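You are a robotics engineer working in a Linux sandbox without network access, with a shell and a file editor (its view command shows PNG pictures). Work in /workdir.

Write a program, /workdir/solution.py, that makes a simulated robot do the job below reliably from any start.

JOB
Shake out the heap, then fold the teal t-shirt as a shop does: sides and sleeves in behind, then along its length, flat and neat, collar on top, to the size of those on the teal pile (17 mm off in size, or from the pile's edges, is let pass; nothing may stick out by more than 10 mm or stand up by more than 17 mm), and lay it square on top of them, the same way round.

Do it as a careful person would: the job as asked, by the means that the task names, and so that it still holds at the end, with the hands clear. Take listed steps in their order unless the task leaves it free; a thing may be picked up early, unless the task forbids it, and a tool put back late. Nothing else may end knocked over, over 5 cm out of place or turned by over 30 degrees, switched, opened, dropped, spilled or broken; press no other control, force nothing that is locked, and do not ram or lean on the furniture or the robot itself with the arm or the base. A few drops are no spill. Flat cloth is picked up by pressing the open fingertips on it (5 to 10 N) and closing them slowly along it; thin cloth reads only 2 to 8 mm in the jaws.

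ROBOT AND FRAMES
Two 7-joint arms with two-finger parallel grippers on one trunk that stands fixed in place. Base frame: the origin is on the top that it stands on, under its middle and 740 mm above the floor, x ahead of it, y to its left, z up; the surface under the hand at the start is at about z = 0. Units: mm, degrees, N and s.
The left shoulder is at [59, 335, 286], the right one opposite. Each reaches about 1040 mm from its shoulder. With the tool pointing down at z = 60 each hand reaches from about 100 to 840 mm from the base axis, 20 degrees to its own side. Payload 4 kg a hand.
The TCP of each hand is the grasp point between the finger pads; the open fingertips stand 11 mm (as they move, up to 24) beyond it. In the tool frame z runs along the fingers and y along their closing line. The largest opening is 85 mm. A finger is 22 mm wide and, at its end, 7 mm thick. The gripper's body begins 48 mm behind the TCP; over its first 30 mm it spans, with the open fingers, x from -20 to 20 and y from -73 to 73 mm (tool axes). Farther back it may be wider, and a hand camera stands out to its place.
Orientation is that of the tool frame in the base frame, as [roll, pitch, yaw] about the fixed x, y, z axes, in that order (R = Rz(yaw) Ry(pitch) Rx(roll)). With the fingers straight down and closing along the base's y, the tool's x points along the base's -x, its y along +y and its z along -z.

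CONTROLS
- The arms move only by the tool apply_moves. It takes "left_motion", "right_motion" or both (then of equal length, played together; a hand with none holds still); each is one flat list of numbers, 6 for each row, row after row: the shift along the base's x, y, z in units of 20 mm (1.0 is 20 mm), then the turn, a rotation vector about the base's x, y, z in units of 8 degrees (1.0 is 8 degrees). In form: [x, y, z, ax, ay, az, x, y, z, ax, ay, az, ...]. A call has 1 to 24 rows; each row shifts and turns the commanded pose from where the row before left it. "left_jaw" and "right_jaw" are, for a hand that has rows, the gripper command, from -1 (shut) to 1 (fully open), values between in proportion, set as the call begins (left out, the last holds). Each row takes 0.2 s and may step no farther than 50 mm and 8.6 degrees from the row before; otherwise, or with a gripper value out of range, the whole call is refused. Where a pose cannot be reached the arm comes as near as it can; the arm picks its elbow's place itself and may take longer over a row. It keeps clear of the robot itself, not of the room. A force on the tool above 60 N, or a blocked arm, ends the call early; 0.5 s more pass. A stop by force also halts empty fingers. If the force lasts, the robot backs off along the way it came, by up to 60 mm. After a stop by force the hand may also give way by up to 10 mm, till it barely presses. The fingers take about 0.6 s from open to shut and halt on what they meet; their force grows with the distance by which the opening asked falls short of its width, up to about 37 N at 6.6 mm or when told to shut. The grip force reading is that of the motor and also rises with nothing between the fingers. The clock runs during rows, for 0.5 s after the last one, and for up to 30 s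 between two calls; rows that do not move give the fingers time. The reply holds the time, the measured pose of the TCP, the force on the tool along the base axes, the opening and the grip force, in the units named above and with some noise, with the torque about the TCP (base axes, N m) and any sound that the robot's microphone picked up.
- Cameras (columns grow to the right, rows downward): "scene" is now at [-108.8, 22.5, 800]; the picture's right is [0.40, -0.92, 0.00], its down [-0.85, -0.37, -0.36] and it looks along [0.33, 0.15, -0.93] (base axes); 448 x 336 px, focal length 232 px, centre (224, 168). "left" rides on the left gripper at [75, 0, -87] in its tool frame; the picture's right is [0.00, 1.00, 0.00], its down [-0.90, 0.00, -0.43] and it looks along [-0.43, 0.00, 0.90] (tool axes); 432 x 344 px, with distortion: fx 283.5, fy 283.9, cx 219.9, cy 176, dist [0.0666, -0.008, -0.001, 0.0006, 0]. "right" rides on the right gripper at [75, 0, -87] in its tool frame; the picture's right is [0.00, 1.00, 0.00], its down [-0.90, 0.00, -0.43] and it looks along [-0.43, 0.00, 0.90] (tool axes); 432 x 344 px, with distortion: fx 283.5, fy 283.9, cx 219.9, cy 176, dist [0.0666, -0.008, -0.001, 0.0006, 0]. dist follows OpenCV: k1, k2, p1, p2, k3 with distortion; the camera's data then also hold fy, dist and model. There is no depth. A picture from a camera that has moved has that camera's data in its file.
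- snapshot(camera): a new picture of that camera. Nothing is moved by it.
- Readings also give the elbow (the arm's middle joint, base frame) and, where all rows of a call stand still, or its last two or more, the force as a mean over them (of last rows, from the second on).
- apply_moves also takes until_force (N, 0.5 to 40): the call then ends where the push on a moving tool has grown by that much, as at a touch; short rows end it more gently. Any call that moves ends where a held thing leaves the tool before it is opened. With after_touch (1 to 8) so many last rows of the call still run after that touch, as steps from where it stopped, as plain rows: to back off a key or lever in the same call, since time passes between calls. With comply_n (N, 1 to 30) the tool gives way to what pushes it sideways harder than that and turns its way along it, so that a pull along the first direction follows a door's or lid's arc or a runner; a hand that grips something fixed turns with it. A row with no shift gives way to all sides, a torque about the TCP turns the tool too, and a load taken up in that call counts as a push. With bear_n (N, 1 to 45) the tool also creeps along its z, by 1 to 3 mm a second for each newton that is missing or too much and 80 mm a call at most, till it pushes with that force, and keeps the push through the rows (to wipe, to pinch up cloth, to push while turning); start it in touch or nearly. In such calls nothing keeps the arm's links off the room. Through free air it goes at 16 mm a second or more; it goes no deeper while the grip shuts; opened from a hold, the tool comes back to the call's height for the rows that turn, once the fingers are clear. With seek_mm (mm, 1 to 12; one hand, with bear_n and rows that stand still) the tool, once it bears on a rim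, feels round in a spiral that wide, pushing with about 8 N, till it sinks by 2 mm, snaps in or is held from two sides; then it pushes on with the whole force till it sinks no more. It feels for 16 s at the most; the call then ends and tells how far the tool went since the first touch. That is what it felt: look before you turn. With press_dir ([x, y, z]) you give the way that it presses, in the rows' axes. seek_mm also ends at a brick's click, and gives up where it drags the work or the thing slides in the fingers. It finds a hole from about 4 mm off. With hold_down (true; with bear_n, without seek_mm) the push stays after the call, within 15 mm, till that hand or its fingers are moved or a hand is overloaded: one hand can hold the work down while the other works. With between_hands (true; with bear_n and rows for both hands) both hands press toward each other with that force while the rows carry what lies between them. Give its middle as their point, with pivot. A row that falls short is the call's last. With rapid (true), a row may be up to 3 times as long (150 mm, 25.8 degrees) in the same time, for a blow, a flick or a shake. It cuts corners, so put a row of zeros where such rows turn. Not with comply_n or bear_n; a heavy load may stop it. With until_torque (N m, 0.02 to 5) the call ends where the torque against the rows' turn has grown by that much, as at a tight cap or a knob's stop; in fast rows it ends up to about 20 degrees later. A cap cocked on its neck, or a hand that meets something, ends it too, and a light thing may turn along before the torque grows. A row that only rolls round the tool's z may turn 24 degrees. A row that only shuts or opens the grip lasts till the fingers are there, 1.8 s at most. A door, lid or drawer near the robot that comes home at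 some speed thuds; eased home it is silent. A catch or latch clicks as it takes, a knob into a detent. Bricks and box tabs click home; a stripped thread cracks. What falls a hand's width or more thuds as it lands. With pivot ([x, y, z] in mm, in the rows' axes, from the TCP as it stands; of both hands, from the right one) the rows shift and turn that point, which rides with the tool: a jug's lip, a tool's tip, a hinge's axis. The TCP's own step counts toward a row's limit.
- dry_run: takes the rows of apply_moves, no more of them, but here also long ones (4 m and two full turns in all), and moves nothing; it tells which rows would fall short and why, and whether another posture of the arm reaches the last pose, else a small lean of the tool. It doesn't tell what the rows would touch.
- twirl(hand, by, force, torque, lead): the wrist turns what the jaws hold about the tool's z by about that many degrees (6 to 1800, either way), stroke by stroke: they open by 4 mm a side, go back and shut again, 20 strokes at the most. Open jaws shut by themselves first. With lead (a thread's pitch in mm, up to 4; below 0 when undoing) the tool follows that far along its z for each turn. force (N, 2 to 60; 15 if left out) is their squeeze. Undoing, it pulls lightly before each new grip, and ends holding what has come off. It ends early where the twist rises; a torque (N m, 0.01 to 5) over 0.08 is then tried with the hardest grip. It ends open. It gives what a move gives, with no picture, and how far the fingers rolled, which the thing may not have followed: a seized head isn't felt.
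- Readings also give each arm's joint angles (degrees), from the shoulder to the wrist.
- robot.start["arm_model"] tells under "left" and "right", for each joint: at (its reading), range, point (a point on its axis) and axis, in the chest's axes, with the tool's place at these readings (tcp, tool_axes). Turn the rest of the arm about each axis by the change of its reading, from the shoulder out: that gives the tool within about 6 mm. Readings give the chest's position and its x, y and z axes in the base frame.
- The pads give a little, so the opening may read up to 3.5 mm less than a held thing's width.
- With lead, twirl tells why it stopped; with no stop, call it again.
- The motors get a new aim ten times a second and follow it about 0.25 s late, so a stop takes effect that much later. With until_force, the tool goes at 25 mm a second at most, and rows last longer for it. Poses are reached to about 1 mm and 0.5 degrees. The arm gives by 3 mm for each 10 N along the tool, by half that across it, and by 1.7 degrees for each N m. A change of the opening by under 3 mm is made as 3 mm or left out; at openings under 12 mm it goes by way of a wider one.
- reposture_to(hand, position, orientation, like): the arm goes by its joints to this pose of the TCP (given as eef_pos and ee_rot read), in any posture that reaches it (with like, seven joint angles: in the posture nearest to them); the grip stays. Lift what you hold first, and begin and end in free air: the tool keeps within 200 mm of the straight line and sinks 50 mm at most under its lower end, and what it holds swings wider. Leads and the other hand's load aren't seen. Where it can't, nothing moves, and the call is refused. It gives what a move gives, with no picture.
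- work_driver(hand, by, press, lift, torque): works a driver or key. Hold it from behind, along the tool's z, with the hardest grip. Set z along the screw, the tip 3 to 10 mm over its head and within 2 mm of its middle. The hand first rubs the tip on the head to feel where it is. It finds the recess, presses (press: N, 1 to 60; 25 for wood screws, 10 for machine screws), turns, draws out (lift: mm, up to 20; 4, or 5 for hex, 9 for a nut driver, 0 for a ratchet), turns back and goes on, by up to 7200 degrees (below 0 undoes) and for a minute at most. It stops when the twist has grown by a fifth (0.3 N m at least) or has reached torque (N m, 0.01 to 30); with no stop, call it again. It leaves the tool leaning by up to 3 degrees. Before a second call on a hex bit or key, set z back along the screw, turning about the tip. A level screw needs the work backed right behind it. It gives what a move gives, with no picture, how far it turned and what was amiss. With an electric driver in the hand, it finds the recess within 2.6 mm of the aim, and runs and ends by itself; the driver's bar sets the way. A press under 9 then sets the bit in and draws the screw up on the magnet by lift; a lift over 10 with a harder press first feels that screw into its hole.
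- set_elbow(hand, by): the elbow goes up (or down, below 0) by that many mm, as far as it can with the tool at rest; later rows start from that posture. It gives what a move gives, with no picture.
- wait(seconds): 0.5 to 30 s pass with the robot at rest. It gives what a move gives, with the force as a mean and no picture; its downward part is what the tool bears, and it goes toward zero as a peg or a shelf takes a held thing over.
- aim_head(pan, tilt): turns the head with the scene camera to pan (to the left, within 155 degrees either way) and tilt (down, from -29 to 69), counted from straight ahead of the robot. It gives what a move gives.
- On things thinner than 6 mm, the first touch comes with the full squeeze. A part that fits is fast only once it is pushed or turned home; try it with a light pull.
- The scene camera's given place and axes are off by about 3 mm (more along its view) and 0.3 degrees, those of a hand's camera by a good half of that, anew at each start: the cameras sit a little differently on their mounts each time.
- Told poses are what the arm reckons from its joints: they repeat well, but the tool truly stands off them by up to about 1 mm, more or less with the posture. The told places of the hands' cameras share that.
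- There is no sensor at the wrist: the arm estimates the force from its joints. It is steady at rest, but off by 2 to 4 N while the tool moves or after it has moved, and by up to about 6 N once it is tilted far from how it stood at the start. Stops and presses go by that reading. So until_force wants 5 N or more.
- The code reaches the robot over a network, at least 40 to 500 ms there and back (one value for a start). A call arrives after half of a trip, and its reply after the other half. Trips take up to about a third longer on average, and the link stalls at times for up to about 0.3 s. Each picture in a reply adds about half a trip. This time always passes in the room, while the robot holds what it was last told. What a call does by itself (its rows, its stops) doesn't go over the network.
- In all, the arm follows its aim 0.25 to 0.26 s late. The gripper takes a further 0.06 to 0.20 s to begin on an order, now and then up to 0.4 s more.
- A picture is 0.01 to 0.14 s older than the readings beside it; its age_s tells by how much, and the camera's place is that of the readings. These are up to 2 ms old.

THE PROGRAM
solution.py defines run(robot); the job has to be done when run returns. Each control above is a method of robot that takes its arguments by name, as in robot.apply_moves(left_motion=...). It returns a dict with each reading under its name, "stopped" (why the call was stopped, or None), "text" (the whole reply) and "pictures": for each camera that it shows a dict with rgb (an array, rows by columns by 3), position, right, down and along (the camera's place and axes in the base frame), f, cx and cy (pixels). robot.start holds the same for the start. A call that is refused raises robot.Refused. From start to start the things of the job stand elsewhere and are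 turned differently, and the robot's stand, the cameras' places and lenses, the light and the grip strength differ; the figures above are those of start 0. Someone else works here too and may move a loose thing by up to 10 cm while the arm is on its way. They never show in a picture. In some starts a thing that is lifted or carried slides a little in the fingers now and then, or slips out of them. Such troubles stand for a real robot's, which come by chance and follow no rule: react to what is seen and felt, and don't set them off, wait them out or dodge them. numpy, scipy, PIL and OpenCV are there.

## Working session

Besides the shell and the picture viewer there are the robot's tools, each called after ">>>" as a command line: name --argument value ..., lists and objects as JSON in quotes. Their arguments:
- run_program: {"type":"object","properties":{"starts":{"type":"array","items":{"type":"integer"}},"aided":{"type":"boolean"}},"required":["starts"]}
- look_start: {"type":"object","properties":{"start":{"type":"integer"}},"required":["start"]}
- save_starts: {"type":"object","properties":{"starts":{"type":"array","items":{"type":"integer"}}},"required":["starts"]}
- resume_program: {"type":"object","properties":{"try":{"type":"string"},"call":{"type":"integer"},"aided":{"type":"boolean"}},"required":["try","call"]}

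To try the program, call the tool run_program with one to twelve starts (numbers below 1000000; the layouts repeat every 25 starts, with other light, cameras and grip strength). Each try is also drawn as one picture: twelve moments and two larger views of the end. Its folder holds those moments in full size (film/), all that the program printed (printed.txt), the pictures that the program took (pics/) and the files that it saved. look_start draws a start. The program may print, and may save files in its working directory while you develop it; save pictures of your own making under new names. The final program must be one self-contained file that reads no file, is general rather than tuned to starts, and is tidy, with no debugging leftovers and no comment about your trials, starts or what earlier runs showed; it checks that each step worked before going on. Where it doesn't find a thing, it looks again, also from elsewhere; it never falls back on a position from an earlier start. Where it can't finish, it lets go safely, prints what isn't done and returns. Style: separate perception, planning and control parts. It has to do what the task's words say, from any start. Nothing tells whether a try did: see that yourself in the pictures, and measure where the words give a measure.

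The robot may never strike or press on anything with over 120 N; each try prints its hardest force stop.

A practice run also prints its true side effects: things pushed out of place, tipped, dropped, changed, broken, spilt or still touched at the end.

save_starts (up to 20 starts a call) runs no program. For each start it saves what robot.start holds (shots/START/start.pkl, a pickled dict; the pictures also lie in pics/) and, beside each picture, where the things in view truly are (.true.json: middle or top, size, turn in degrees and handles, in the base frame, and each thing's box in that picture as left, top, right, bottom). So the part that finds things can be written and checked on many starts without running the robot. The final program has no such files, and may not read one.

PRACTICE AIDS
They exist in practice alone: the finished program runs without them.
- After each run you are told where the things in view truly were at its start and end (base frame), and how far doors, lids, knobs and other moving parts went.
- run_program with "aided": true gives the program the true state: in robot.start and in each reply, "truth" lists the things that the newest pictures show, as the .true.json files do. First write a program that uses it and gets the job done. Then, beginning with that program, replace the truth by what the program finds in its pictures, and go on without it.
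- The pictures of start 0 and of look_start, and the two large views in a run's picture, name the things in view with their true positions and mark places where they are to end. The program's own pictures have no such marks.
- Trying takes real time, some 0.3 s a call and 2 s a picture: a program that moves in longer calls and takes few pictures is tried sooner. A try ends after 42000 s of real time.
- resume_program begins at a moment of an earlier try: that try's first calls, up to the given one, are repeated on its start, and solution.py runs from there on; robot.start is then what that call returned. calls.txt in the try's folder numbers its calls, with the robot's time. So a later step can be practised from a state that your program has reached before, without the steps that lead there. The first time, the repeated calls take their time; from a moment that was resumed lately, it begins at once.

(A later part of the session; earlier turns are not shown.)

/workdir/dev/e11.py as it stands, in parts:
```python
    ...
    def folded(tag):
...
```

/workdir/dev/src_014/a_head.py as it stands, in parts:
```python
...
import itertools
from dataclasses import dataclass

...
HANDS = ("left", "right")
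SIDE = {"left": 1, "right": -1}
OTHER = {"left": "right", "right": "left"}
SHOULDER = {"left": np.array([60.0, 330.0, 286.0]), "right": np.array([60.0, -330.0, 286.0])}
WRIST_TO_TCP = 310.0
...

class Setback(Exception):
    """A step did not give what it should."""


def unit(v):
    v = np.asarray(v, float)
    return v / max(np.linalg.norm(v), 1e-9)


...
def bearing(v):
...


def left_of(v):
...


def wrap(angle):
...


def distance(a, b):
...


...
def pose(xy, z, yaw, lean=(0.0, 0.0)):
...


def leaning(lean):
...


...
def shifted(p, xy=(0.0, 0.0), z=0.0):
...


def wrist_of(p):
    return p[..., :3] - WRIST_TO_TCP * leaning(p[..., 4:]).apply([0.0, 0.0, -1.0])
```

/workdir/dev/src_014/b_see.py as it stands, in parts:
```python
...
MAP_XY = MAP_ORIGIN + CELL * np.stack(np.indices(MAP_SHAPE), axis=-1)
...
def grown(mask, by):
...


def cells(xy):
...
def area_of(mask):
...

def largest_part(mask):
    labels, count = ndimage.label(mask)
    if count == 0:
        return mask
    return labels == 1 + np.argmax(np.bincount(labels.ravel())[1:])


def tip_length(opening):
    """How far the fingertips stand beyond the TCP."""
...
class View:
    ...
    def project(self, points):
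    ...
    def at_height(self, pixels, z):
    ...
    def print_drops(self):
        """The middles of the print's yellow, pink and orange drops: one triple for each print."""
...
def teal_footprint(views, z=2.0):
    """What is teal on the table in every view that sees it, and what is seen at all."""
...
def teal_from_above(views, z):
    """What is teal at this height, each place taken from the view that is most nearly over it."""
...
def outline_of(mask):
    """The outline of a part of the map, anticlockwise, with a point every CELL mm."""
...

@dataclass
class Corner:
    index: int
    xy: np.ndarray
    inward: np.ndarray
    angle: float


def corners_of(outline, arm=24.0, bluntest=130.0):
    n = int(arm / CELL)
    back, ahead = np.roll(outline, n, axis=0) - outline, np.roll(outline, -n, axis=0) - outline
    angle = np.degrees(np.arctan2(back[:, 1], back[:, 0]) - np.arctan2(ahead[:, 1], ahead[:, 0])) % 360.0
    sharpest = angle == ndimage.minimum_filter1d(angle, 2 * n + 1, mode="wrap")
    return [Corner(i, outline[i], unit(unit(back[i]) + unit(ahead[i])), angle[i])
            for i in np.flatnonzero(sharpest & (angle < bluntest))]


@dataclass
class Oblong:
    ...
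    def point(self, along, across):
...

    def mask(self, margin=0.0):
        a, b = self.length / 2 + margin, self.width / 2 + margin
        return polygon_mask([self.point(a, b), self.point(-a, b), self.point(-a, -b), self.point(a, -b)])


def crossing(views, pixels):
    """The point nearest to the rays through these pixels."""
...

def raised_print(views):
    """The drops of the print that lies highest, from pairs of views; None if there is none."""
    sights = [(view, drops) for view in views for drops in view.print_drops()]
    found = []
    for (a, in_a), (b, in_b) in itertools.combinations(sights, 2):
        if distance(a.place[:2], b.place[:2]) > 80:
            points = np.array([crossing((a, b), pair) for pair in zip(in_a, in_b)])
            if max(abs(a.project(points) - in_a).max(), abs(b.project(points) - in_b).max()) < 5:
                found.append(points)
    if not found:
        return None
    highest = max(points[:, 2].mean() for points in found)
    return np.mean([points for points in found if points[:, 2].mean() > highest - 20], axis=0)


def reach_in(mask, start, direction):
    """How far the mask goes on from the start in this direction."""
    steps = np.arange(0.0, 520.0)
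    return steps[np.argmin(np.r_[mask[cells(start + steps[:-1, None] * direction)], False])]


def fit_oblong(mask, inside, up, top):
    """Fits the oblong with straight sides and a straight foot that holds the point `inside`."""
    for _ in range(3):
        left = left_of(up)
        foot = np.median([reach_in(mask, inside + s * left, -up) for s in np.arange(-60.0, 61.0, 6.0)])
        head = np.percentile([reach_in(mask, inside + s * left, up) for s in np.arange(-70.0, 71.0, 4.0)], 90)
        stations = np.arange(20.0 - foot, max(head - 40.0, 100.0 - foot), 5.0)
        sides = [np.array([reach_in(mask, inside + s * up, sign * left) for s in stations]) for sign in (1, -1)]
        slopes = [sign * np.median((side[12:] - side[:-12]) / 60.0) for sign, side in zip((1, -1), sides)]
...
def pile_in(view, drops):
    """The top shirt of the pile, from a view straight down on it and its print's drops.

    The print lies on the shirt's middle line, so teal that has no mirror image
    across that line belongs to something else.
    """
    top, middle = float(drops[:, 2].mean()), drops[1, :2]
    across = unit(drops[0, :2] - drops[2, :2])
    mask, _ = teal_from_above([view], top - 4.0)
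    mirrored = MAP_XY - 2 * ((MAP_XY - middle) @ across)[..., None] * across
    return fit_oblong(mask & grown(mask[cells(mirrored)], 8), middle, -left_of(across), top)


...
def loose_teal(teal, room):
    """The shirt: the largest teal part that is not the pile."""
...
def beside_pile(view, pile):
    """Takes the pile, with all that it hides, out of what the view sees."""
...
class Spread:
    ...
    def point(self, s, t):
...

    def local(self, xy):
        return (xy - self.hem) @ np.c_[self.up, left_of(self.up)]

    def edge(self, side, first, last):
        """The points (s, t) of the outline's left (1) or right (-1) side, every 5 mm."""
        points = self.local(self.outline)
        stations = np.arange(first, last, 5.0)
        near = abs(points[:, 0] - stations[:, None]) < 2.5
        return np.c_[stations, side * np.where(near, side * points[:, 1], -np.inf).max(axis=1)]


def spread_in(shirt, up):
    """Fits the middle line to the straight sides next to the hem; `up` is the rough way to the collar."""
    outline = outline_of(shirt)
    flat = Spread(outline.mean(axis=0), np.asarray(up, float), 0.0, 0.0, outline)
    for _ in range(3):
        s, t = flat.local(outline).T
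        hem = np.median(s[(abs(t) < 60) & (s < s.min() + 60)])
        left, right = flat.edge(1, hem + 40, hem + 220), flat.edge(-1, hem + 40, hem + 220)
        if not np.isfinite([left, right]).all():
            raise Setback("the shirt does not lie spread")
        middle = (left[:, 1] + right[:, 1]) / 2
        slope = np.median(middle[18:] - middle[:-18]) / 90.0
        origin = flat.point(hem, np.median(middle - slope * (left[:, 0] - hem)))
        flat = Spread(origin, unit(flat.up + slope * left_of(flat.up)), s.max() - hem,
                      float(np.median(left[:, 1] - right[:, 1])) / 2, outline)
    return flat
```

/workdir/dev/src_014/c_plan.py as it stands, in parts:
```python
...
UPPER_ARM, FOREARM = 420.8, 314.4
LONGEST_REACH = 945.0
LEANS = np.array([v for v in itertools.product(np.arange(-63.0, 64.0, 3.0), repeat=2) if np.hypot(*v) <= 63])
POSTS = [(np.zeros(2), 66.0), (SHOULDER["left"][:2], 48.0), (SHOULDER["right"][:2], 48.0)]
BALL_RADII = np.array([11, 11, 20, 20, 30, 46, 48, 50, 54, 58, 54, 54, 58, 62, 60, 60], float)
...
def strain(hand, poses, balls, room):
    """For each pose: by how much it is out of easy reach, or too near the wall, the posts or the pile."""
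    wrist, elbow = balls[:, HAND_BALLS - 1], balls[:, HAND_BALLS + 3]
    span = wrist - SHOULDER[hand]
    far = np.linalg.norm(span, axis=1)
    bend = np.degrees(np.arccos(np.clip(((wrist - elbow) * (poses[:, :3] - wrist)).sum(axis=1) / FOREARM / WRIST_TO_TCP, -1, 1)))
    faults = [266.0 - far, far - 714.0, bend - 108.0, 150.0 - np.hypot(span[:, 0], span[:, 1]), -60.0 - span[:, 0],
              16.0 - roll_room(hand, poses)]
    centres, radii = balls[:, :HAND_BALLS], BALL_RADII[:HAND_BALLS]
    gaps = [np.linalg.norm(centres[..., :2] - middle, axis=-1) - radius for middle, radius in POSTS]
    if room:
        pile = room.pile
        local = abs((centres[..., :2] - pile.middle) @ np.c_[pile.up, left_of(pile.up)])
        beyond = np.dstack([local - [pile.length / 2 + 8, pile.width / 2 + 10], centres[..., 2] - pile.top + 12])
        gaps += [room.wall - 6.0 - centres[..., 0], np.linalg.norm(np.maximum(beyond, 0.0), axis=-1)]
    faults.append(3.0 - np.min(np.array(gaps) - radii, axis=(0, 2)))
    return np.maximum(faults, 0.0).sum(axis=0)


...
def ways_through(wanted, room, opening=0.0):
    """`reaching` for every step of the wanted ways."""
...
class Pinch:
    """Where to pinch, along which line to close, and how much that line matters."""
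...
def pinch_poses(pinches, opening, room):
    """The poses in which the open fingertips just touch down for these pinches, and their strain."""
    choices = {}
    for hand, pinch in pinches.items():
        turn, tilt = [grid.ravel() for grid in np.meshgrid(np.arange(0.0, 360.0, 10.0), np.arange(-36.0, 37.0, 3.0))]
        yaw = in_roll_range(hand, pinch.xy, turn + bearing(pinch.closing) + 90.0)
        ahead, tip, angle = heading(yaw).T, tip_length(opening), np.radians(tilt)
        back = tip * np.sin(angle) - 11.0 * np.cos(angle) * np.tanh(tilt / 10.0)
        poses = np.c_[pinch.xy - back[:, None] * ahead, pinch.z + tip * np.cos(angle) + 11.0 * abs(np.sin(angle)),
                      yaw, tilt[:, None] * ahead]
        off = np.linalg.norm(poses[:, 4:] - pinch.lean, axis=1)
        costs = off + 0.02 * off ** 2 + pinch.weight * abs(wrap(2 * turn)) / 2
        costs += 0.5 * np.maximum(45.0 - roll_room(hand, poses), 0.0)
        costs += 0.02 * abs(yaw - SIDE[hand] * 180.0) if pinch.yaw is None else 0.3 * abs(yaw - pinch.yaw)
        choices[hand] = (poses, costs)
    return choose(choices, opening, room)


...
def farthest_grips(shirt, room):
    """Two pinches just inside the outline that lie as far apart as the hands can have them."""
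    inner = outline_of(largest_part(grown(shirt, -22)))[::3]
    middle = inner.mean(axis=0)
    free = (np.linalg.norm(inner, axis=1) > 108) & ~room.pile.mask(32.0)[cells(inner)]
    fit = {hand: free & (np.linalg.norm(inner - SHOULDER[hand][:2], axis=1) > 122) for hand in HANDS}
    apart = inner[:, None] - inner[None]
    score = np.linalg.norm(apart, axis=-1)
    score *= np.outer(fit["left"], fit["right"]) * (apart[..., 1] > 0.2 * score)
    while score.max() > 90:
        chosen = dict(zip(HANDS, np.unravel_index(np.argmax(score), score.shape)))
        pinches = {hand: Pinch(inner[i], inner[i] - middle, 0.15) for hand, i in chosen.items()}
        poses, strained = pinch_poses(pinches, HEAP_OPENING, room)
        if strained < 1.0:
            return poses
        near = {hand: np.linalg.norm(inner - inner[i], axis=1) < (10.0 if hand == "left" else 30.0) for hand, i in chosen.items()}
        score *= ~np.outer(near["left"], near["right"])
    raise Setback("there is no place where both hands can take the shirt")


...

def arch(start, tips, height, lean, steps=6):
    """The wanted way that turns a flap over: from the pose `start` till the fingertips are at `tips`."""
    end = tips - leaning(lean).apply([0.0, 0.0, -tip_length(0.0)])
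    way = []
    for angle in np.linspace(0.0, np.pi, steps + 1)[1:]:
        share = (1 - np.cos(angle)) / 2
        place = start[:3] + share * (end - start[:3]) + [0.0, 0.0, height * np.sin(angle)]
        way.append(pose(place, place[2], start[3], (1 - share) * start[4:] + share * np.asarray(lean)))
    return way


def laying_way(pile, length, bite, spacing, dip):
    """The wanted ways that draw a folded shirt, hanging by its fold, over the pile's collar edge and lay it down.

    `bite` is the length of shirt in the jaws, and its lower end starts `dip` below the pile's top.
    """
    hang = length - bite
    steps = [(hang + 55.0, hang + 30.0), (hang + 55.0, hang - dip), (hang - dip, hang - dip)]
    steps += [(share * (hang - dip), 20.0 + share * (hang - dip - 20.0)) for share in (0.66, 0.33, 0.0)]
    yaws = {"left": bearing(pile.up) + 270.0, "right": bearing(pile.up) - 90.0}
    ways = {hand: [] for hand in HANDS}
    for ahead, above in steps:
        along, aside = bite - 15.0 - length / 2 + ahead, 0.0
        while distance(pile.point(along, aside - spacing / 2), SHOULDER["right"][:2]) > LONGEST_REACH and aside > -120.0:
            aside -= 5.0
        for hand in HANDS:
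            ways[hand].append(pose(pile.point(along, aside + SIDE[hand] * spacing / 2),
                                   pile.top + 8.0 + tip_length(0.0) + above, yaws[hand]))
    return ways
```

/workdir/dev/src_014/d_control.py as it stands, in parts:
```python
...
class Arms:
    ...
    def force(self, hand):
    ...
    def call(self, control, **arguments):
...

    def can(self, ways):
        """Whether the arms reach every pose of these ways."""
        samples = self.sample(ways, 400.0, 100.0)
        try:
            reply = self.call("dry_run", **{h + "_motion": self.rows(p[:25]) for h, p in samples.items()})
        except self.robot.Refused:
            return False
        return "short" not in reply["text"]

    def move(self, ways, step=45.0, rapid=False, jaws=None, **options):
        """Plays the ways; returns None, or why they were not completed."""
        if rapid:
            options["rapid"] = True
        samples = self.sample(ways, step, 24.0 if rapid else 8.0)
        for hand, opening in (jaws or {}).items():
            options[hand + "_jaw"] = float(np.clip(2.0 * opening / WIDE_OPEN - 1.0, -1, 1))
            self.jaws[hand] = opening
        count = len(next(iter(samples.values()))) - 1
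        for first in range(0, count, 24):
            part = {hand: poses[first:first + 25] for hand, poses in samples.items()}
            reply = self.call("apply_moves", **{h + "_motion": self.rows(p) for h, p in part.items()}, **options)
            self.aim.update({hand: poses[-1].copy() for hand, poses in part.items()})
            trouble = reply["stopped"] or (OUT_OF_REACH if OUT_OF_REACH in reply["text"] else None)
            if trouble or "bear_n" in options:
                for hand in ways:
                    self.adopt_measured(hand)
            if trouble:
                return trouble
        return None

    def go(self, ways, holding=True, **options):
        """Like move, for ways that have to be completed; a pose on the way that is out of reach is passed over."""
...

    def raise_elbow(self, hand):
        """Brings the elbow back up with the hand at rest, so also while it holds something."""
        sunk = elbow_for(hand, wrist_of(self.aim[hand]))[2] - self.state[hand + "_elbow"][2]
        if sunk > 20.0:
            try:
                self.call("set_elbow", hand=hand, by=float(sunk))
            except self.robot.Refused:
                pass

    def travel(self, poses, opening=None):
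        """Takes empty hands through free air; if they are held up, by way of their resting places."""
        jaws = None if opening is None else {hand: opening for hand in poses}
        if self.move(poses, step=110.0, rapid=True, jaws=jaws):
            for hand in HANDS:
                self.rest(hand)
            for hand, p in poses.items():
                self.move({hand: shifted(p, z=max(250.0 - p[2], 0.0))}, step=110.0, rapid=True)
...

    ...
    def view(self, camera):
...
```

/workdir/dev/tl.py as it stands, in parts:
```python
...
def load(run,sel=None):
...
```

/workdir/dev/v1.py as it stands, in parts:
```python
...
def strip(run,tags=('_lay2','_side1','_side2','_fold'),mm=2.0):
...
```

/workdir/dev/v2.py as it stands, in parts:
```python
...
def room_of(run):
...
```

View /tmp/m.png

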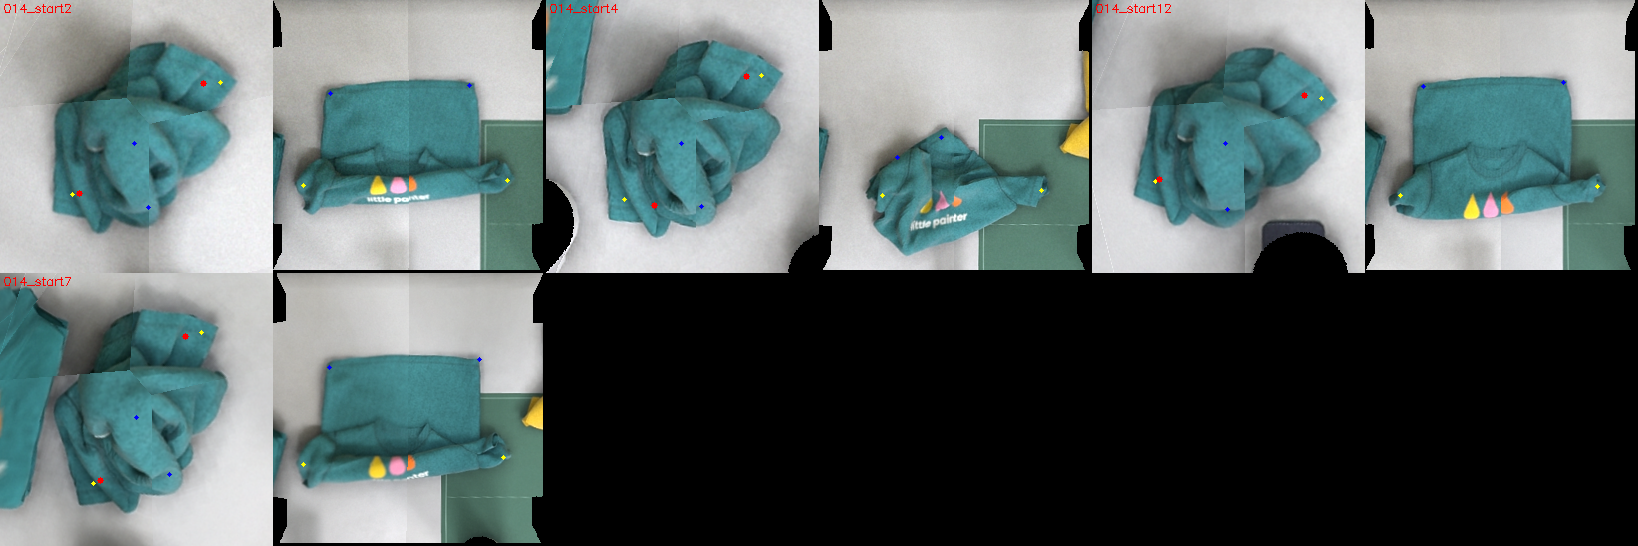

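```bash
cd /workdir; python3 - <<'E'
import re
def sub(path,old,new,count=1):
    s=open(path).read(); assert old in s,(path,old[:60]); open(path,'w').write(s.replace(old,new,count))
A,B,C,D='dev/src/a_head.py','dev/src/b_see.py','dev/src/c_plan.py','dev/src/d_control.py'
sub(A,'from dataclasses import dataclass','from dataclasses import dataclass, replace')
sub(A,'''class Setback(Exception):
    """A step did not give what it should."""
''','''class Setback(Exception):
    """A step did not give what it should."""


class Missed(Setback):
    """A pinch did not take. Nothing was lifted, so the step can be begun again."""
''')
sub(A,'''def wrist_of(p):
    return p[..., :3] - WRIST_TO_TCP * leaning(p[..., 4:]).apply([0.0, 0.0, -1.0])
''','''def along_fingers(p, by):
    return p[..., :3] + by * leaning(p[..., 4:]).apply([0.0, 0.0, -1.0])


def wrist_of(p):
    return along_fingers(p, -WRIST_TO_TCP)


def side_of(hand, up):
    """1 if this hand is to the left of a shirt whose collar points `up`, else -1."""
    return SIDE[hand] * int(np.sign(up[0]))
''')
# perception
sub(B,'''def largest_part(mask):''','''def mirrored(mask, through, across):
    return mask[cells(MAP_XY - 2 * ((MAP_XY - through) @ across)[..., None] * across)]


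def largest_part(mask):''')
s=open(B).read()
a=s.index('def raised_print'); b=s.index('def reach_in')
s=s[:a]+'''def raised_print(views):
    """The drops of the print that lies highest, from all views of it; None if there are too few."""
    sights = [(view, drops) for view in views for drops in view.print_drops()]

    def meeting(some):
        return np.array([crossing([view for view, _ in some], [drops[k] for _, drops in some]) for k in range(3)])

    def agreeing(points, some):
        return [(view, drops) for view, drops in some if abs(view.project(points) - drops).max() < 5]

    pairs = [pair for pair in itertools.combinations(sights, 2)
             if distance(pair[0][0].place[:2], pair[1][0].place[:2]) > 80 and len(agreeing(meeting(pair), pair)) == 2]
    if not pairs:
        return None
    return meeting(agreeing(max(map(meeting, pairs), key=lambda points: points[:, 2].mean()), sights))


def print_near(view, xy, z):
    """The drops of the print nearest to this place, if it lies at this height; None if none is near."""
    found = [np.c_[view.at_height(drops, z), np.full(3, z)] for drops in view.print_drops()]
    found = [drops for drops in found if distance(drops[1, :2], xy) < 150]
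    return min(found, key=lambda drops: distance(drops[1, :2], xy), default=None)


def collar_way(drops):
    return -left_of(unit(drops[0, :2] - drops[2, :2]))


'''+s[b:]
a=s.index('    top, middle = float(drops'); b=s.index('@dataclass\nclass Room')
s=s[:a]+'''    top, middle, up = float(drops[:, 2].mean()), drops[1, :2], collar_way(drops)
    mask, _ = teal_from_above([view], top - 4.0)
    return fit_oblong(mask & grown(mirrored(mask, middle, left_of(up)), 8), middle, up, top)


def sticking_out(mask, shape):
    """How far the mask reaches beyond the oblong."""
    beyond = abs(shape.local(outline_of(mask))) - [shape.length / 2, shape.width / 2]
    return float(beyond.max())


def has_moved(shirt, views):
    """Whether much of what was teal is now seen to be bare."""
    teal, seen = teal_footprint(views)
    bare = grown(shirt, -10) & seen & ~teal
    return area_of(grown(bare, -4)) > 1200.0


'''+s[b:]
s=s.replace('''    def mask(self, margin=0.0):''','''    def local(self, xy):
        return (xy - self.middle) @ np.c_[self.up, left_of(self.up)]

    def mask(self, margin=0.0):''')
s=s.replace('''        return np.c_[stations, side * np.where(near, side * points[:, 1], -np.inf).max(axis=1)]
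''','''        if not near.any(axis=1).all() or len(stations) < 2:
            raise Setback("the shirt does not lie spread")
        return np.c_[stations, side * np.where(near, side * points[:, 1], -np.inf).max(axis=1)]

    def edge_line(self, side, first, last):
        """That side's distance from the middle line, as a straight line in s."""
        s, t = self.edge(side, first, last).T
        return np.poly1d(np.polyfit(s, side * t, 1))

    def followed(self, shirt, side):
        """The same shirt as it lies now, going by a side that was left alone."""
        now = replace(self, outline=outline_of(shirt))
        moved = side * (now.edge_line(side, 60, 220) - self.edge_line(side, 60, 220))
        return replace(now, hem=now.point(0, moved[0]), up=unit(now.up + moved[1] * left_of(now.up)))
''')
s=s.replace('''        if not np.isfinite([left, right]).all():
            raise Setback("the shirt does not lie spread")
''','')
s+='''

def flat_in(shirt):
    """The shirt if it lies flat with its hem to the wall: even, whole and of a shirt's build. Else None."""
    try:
        flat = spread_in(shirt, (-1.0, 0.0))
    except Setback:
        return None
    even = area_of(shirt & mirrored(shirt, flat.hem, left_of(flat.up))) > 0.945 * area_of(shirt)
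    whole = 0.96 < area_of(shirt) / (2 * flat.half * flat.length) < 1.06
    build = 1.29 < flat.length / (2 * flat.half) < 1.45
    return flat if even and whole and build and abs(wrap(bearing(flat.up) - 180.0)) < 15.0 else None
'''
open(B,'w').write(s)
# planning
sub(C,'''        local = abs((centres[..., :2] - pile.middle) @ np.c_[pile.up, left_of(pile.up)])
''','''        local = abs(pile.local(centres[..., :2]))
''')
sub(C,'SHOULDER[hand][:2], axis=1) > 122)','SHOULDER[hand][:2], axis=1) > 95)')
sub(C,'np.arange(-36.0, 37.0, 3.0)','np.arange(-45.0, 46.0, 3.0)')
s=open(C).read()
a=s.index('def laying_way')
s=s[:a]+'''def side_fold(flat, hand, crease):
    """The flaps' pinches, the places that they go to and the heights on the way, for the side next to this hand.

    That hand takes the sleeve and the other the hem; `crease` tells for each s how far from the middle it is to run.
    """
    side = side_of(hand, flat.up)
    sleeve = flat.edge(side, flat.length - 150, flat.length - 50) * [1, side]
    body = np.median(flat.edge(side, 10.0, 40.0)[:, 1] * side)
    spots = {hand: sleeve[sleeve[:, 1] > sleeve[:, 1].max() - 8].mean(axis=0) - [0.0, 18.0],
             OTHER[hand]: (20.0, min(flat.half - 18.0, body - 8.0))}
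    outward = side * left_of(flat.up)
    return {h: Turnover(Pinch(flat.point(s, side * t), outward), np.r_[flat.point(s, side * (2 * crease(s) + 36.0 - t)), 20.0],
                        0.8 * (t - crease(s) - 10.0), 50.0 * outward) for h, (s, t) in spots.items()}


def length_fold(strip, length):
    """The same for the fold that brings the hem to the shoulders and leaves this length."""
    first = 14.0
    last = 2 * (strip.length - length - 26.0) - first
    asides = {hand: 60.0 * side_of(hand, strip.up) for hand in HANDS}
    return {hand: Turnover(Pinch(strip.point(first, t), strip.up, yaw=SIDE[hand] * 270.0), np.r_[strip.point(last, t), 24.0],
                           0.4 * (last - first), -12.0 * strip.up) for hand, t in asides.items()}


def foot_pinches(folded, shirt, inset):
    """Two pinches through all layers, this far in from the fold at the folded shirt's foot."""
    pinches = {}
    for hand, yaw, lean in (("left", 270.0, (0.0, 0.0)), ("right", -90.0, (0.0, 15.0))):
        aside = side_of(hand, folded.up) * (folded.width / 2 - 24.0)
        foot = np.median([reach_in(shirt, folded.point(0.0, aside + t), -folded.up) for t in (-8.0, 0.0, 8.0)])
        pinches[hand] = Pinch(folded.point(inset - foot, aside), folded.up, 3.0, yaw=yaw, lean=lean)
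    return pinches


def laying_ways(pile, length, bites, room):
    """The ways that draw a folded shirt, hanging by its foot, over the pile's collar edge and lay it down.

    `bites` tells for each hand where on the pile the cloth in its jaws is to come to lie.
    """
    hang = length - 37.0
    low = hang - 25.0
    steps = [(hang + 55.0, hang + 30.0), (hang + 55.0, low), (low, low)]
    steps += [(share * low, 20.0 + share * (low - 20.0)) for share in (0.66, 0.33, 0.0)]
    yaws = {"left": bearing(pile.up) + 270.0, "right": bearing(pile.up) - 90.0}
    wanted = {hand: [] for hand in HANDS}
    for ahead, above in steps:
        aside = 0.0
        while distance(pile.point(*bites["right"] + [ahead, aside]), SHOULDER["right"][:2]) > LONGEST_REACH and aside > -120.0:
            aside -= 5.0
        for hand in HANDS:
            wanted[hand].append(pose(pile.point(*bites[hand] + [ahead, aside]), pile.top + 32.0 + above, yaws[hand]))
    return {hand: [shifted(p, p[:2] - along_fingers(p, BITE)[:2]) for p in way]
            for hand, way in ways_through(wanted, room).items()}


def swing(starts, ends, stride=110.0):
    """The wanted ways between two pairs of poses that keep the left hand well out from its shoulder.

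    Close over the shoulder the arm would turn by its elbow, which then stands in the way of the other.
    """
    count = int(np.ceil(distance(starts["left"][:2], ends["left"][:2]) / stride))
    ways = {hand: [] for hand in HANDS}
    for share in np.arange(0.5, count) / count:
        poses = {hand: starts[hand] + share * (ends[hand] - starts[hand]) for hand in HANDS}
        ahead, aside = poses["left"][:2] - SHOULDER["left"][:2]
        out = max(np.sqrt(max(400.0 ** 2 - aside ** 2, 0.0)) - ahead, 0.0)
        for hand in HANDS:
            ways[hand].append(shifted(poses[hand], (out, 0.0)))
    return ways
'''
s=s.replace('''def arch(start, tips, height, lean, steps=6):
    """The wanted way that turns a flap over: from the pose `start` till the fingertips are at `tips`."""
    end = tips - leaning(lean).apply([0.0, 0.0, -tip_length(0.0)])
    way = []
    for angle in np.linspace(0.0, np.pi, steps + 1)[1:]:
        share = (1 - np.cos(angle)) / 2
        place = start[:3] + share * (end - start[:3]) + [0.0, 0.0, height * np.sin(angle)]
        way.append(pose(place, place[2], start[3], (1 - share) * start[4:] + share * np.asarray(lean)))
    return way
''','''@dataclass
class Turnover:
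    """One hand's part in a fold: it pinches a flap and takes it over an arch till its fingertips are at `tips`."""
    pinch: Pinch
    tips: np.ndarray
    height: float
    lean: np.ndarray

    def way_from(self, start):
        end = self.tips - leaning(self.lean).apply([0.0, 0.0, -tip_length(0.0)])
        way = []
        for angle in np.linspace(0.0, np.pi, 7)[1:]:
            share = (1 - np.cos(angle)) / 2
            place = start[:3] + share * (end - start[:3]) + [0.0, 0.0, self.height * np.sin(angle)]
            way.append(pose(place, place[2], start[3], (1 - share) * start[4:] + share * self.lean))
        return way
''')
s=s.replace("LONGEST_REACH = 945.0\n","LONGEST_REACH = 945.0\nBITE = 16.0\n")
open(C,'w').write(s)
s=open(D).read()
a=s.index('    def can(self'); b=s.index('    def move(self')
s=s[:a]+s[b:]
a=s.index('    def raise_elbow'); b=s.index('    def travel')
s=s[:a]+'''    def raise_elbow(self, hand):
        """Brings the elbow back up with the hand at rest, so also while it holds something."""
        if abs(self.state[hand + "_joint angles"][2]) > 15.0:
            try:
                self.call("set_elbow", hand=hand, by=100.0)
            except self.robot.Refused:
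                pass

'''+s[b:]
s+='''
    def feel(self, hand, p, depth, force=7.0):
        """Lowers the fingertips from this pose till they push with this force; tells how far they went."""
        self.go({hand: p}, holding=False)
        free = self.force(hand)[2]
        for down in np.arange(4.0, depth, 4.0):
            self.go({hand: shifted(p, z=-down)}, holding=False)
            if self.force(hand)[2] - free > force:
                return down
        return depth
'''
open(D,'w').write(s)
E
cat > /tmp/t3.py <<'E'
exec(open('/workdir/dev/v2.py').read())
for run in sys.argv[1:]:
    room,line,L=room_of(run); vs=[v for v in load(run) if v.name.endswith('_heap')]
    teal,_=teal_footprint([beside_pile(v,room.pile) for v in vs]); sh=loose_teal(teal,room)
    t=[t for t in vs[0].truth if t['name']=='teal t-shirt'][0]; t0=time.time(); G=farthest_grips(sh,room)
    print(run,'%.1fs'%(time.time()-t0),*[(G[h][3:].round().tolist(),(along_fingers(G[h],20)[:2]-t['own_corners'][k][:2]).round().tolist()) for h,k in (('left',3),('right',2))], [round(min(distance(along_fingers(G[h],20)[:2],k[:2]) for k in t['own_corners'][2:])) for h in HANDS])
E
python3 /tmp/t3.py 013_start4 014_start4 014_start2 014_start7 014_start12 013_start11 014_start10 014_start6
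```

```text
013_start4 0.0s ([179.0, -45.0, 1.0], [-7.0, -9.0]) ([-144.0, -0.0, -0.0], [0.0, 14.0]) [12, 14]
014_start4 0.0s ([176.0, -42.0, 3.0], [-6.0, -6.0]) ([-143.0, 2.0, 2.0], [4.0, 17.0]) [8, 18]
014_start2 0.0s ([224.0, 2.0, 2.0], [1.0, -5.0]) ([-141.0, -0.0, -0.0], [-1.0, 15.0]) [5, 15]
014_start7 0.0s ([238.0, -0.0, -0.0], [1.0, -5.0]) ([-122.0, -0.0, -0.0], [-5.0, 15.0]) [5, 16]
014_start12 0.0s ([170.0, -27.0, 4.0], [-7.0, -4.0]) ([-151.0, -0.0, -0.0], [3.0, 16.0]) [8, 17]
013_start11 0.0s ([248.0, 2.0, 6.0], [-0.0, 1.0]) ([-142.0, -0.0, -0.0], [0.0, 16.0]) [1, 16]
014_start10 0.0s ([225.0, 6.0, 6.0], [9.0, -1.0]) ([-138.0, -0.0, -0.0], [-2.0, 12.0]) [9, 12]
014_start6 0.0s ([195.0, -32.0, -8.0], [-10.0, -9.0]) ([-129.0, -0.0, -0.0], [-4.0, 16.0]) [14, 17]
```

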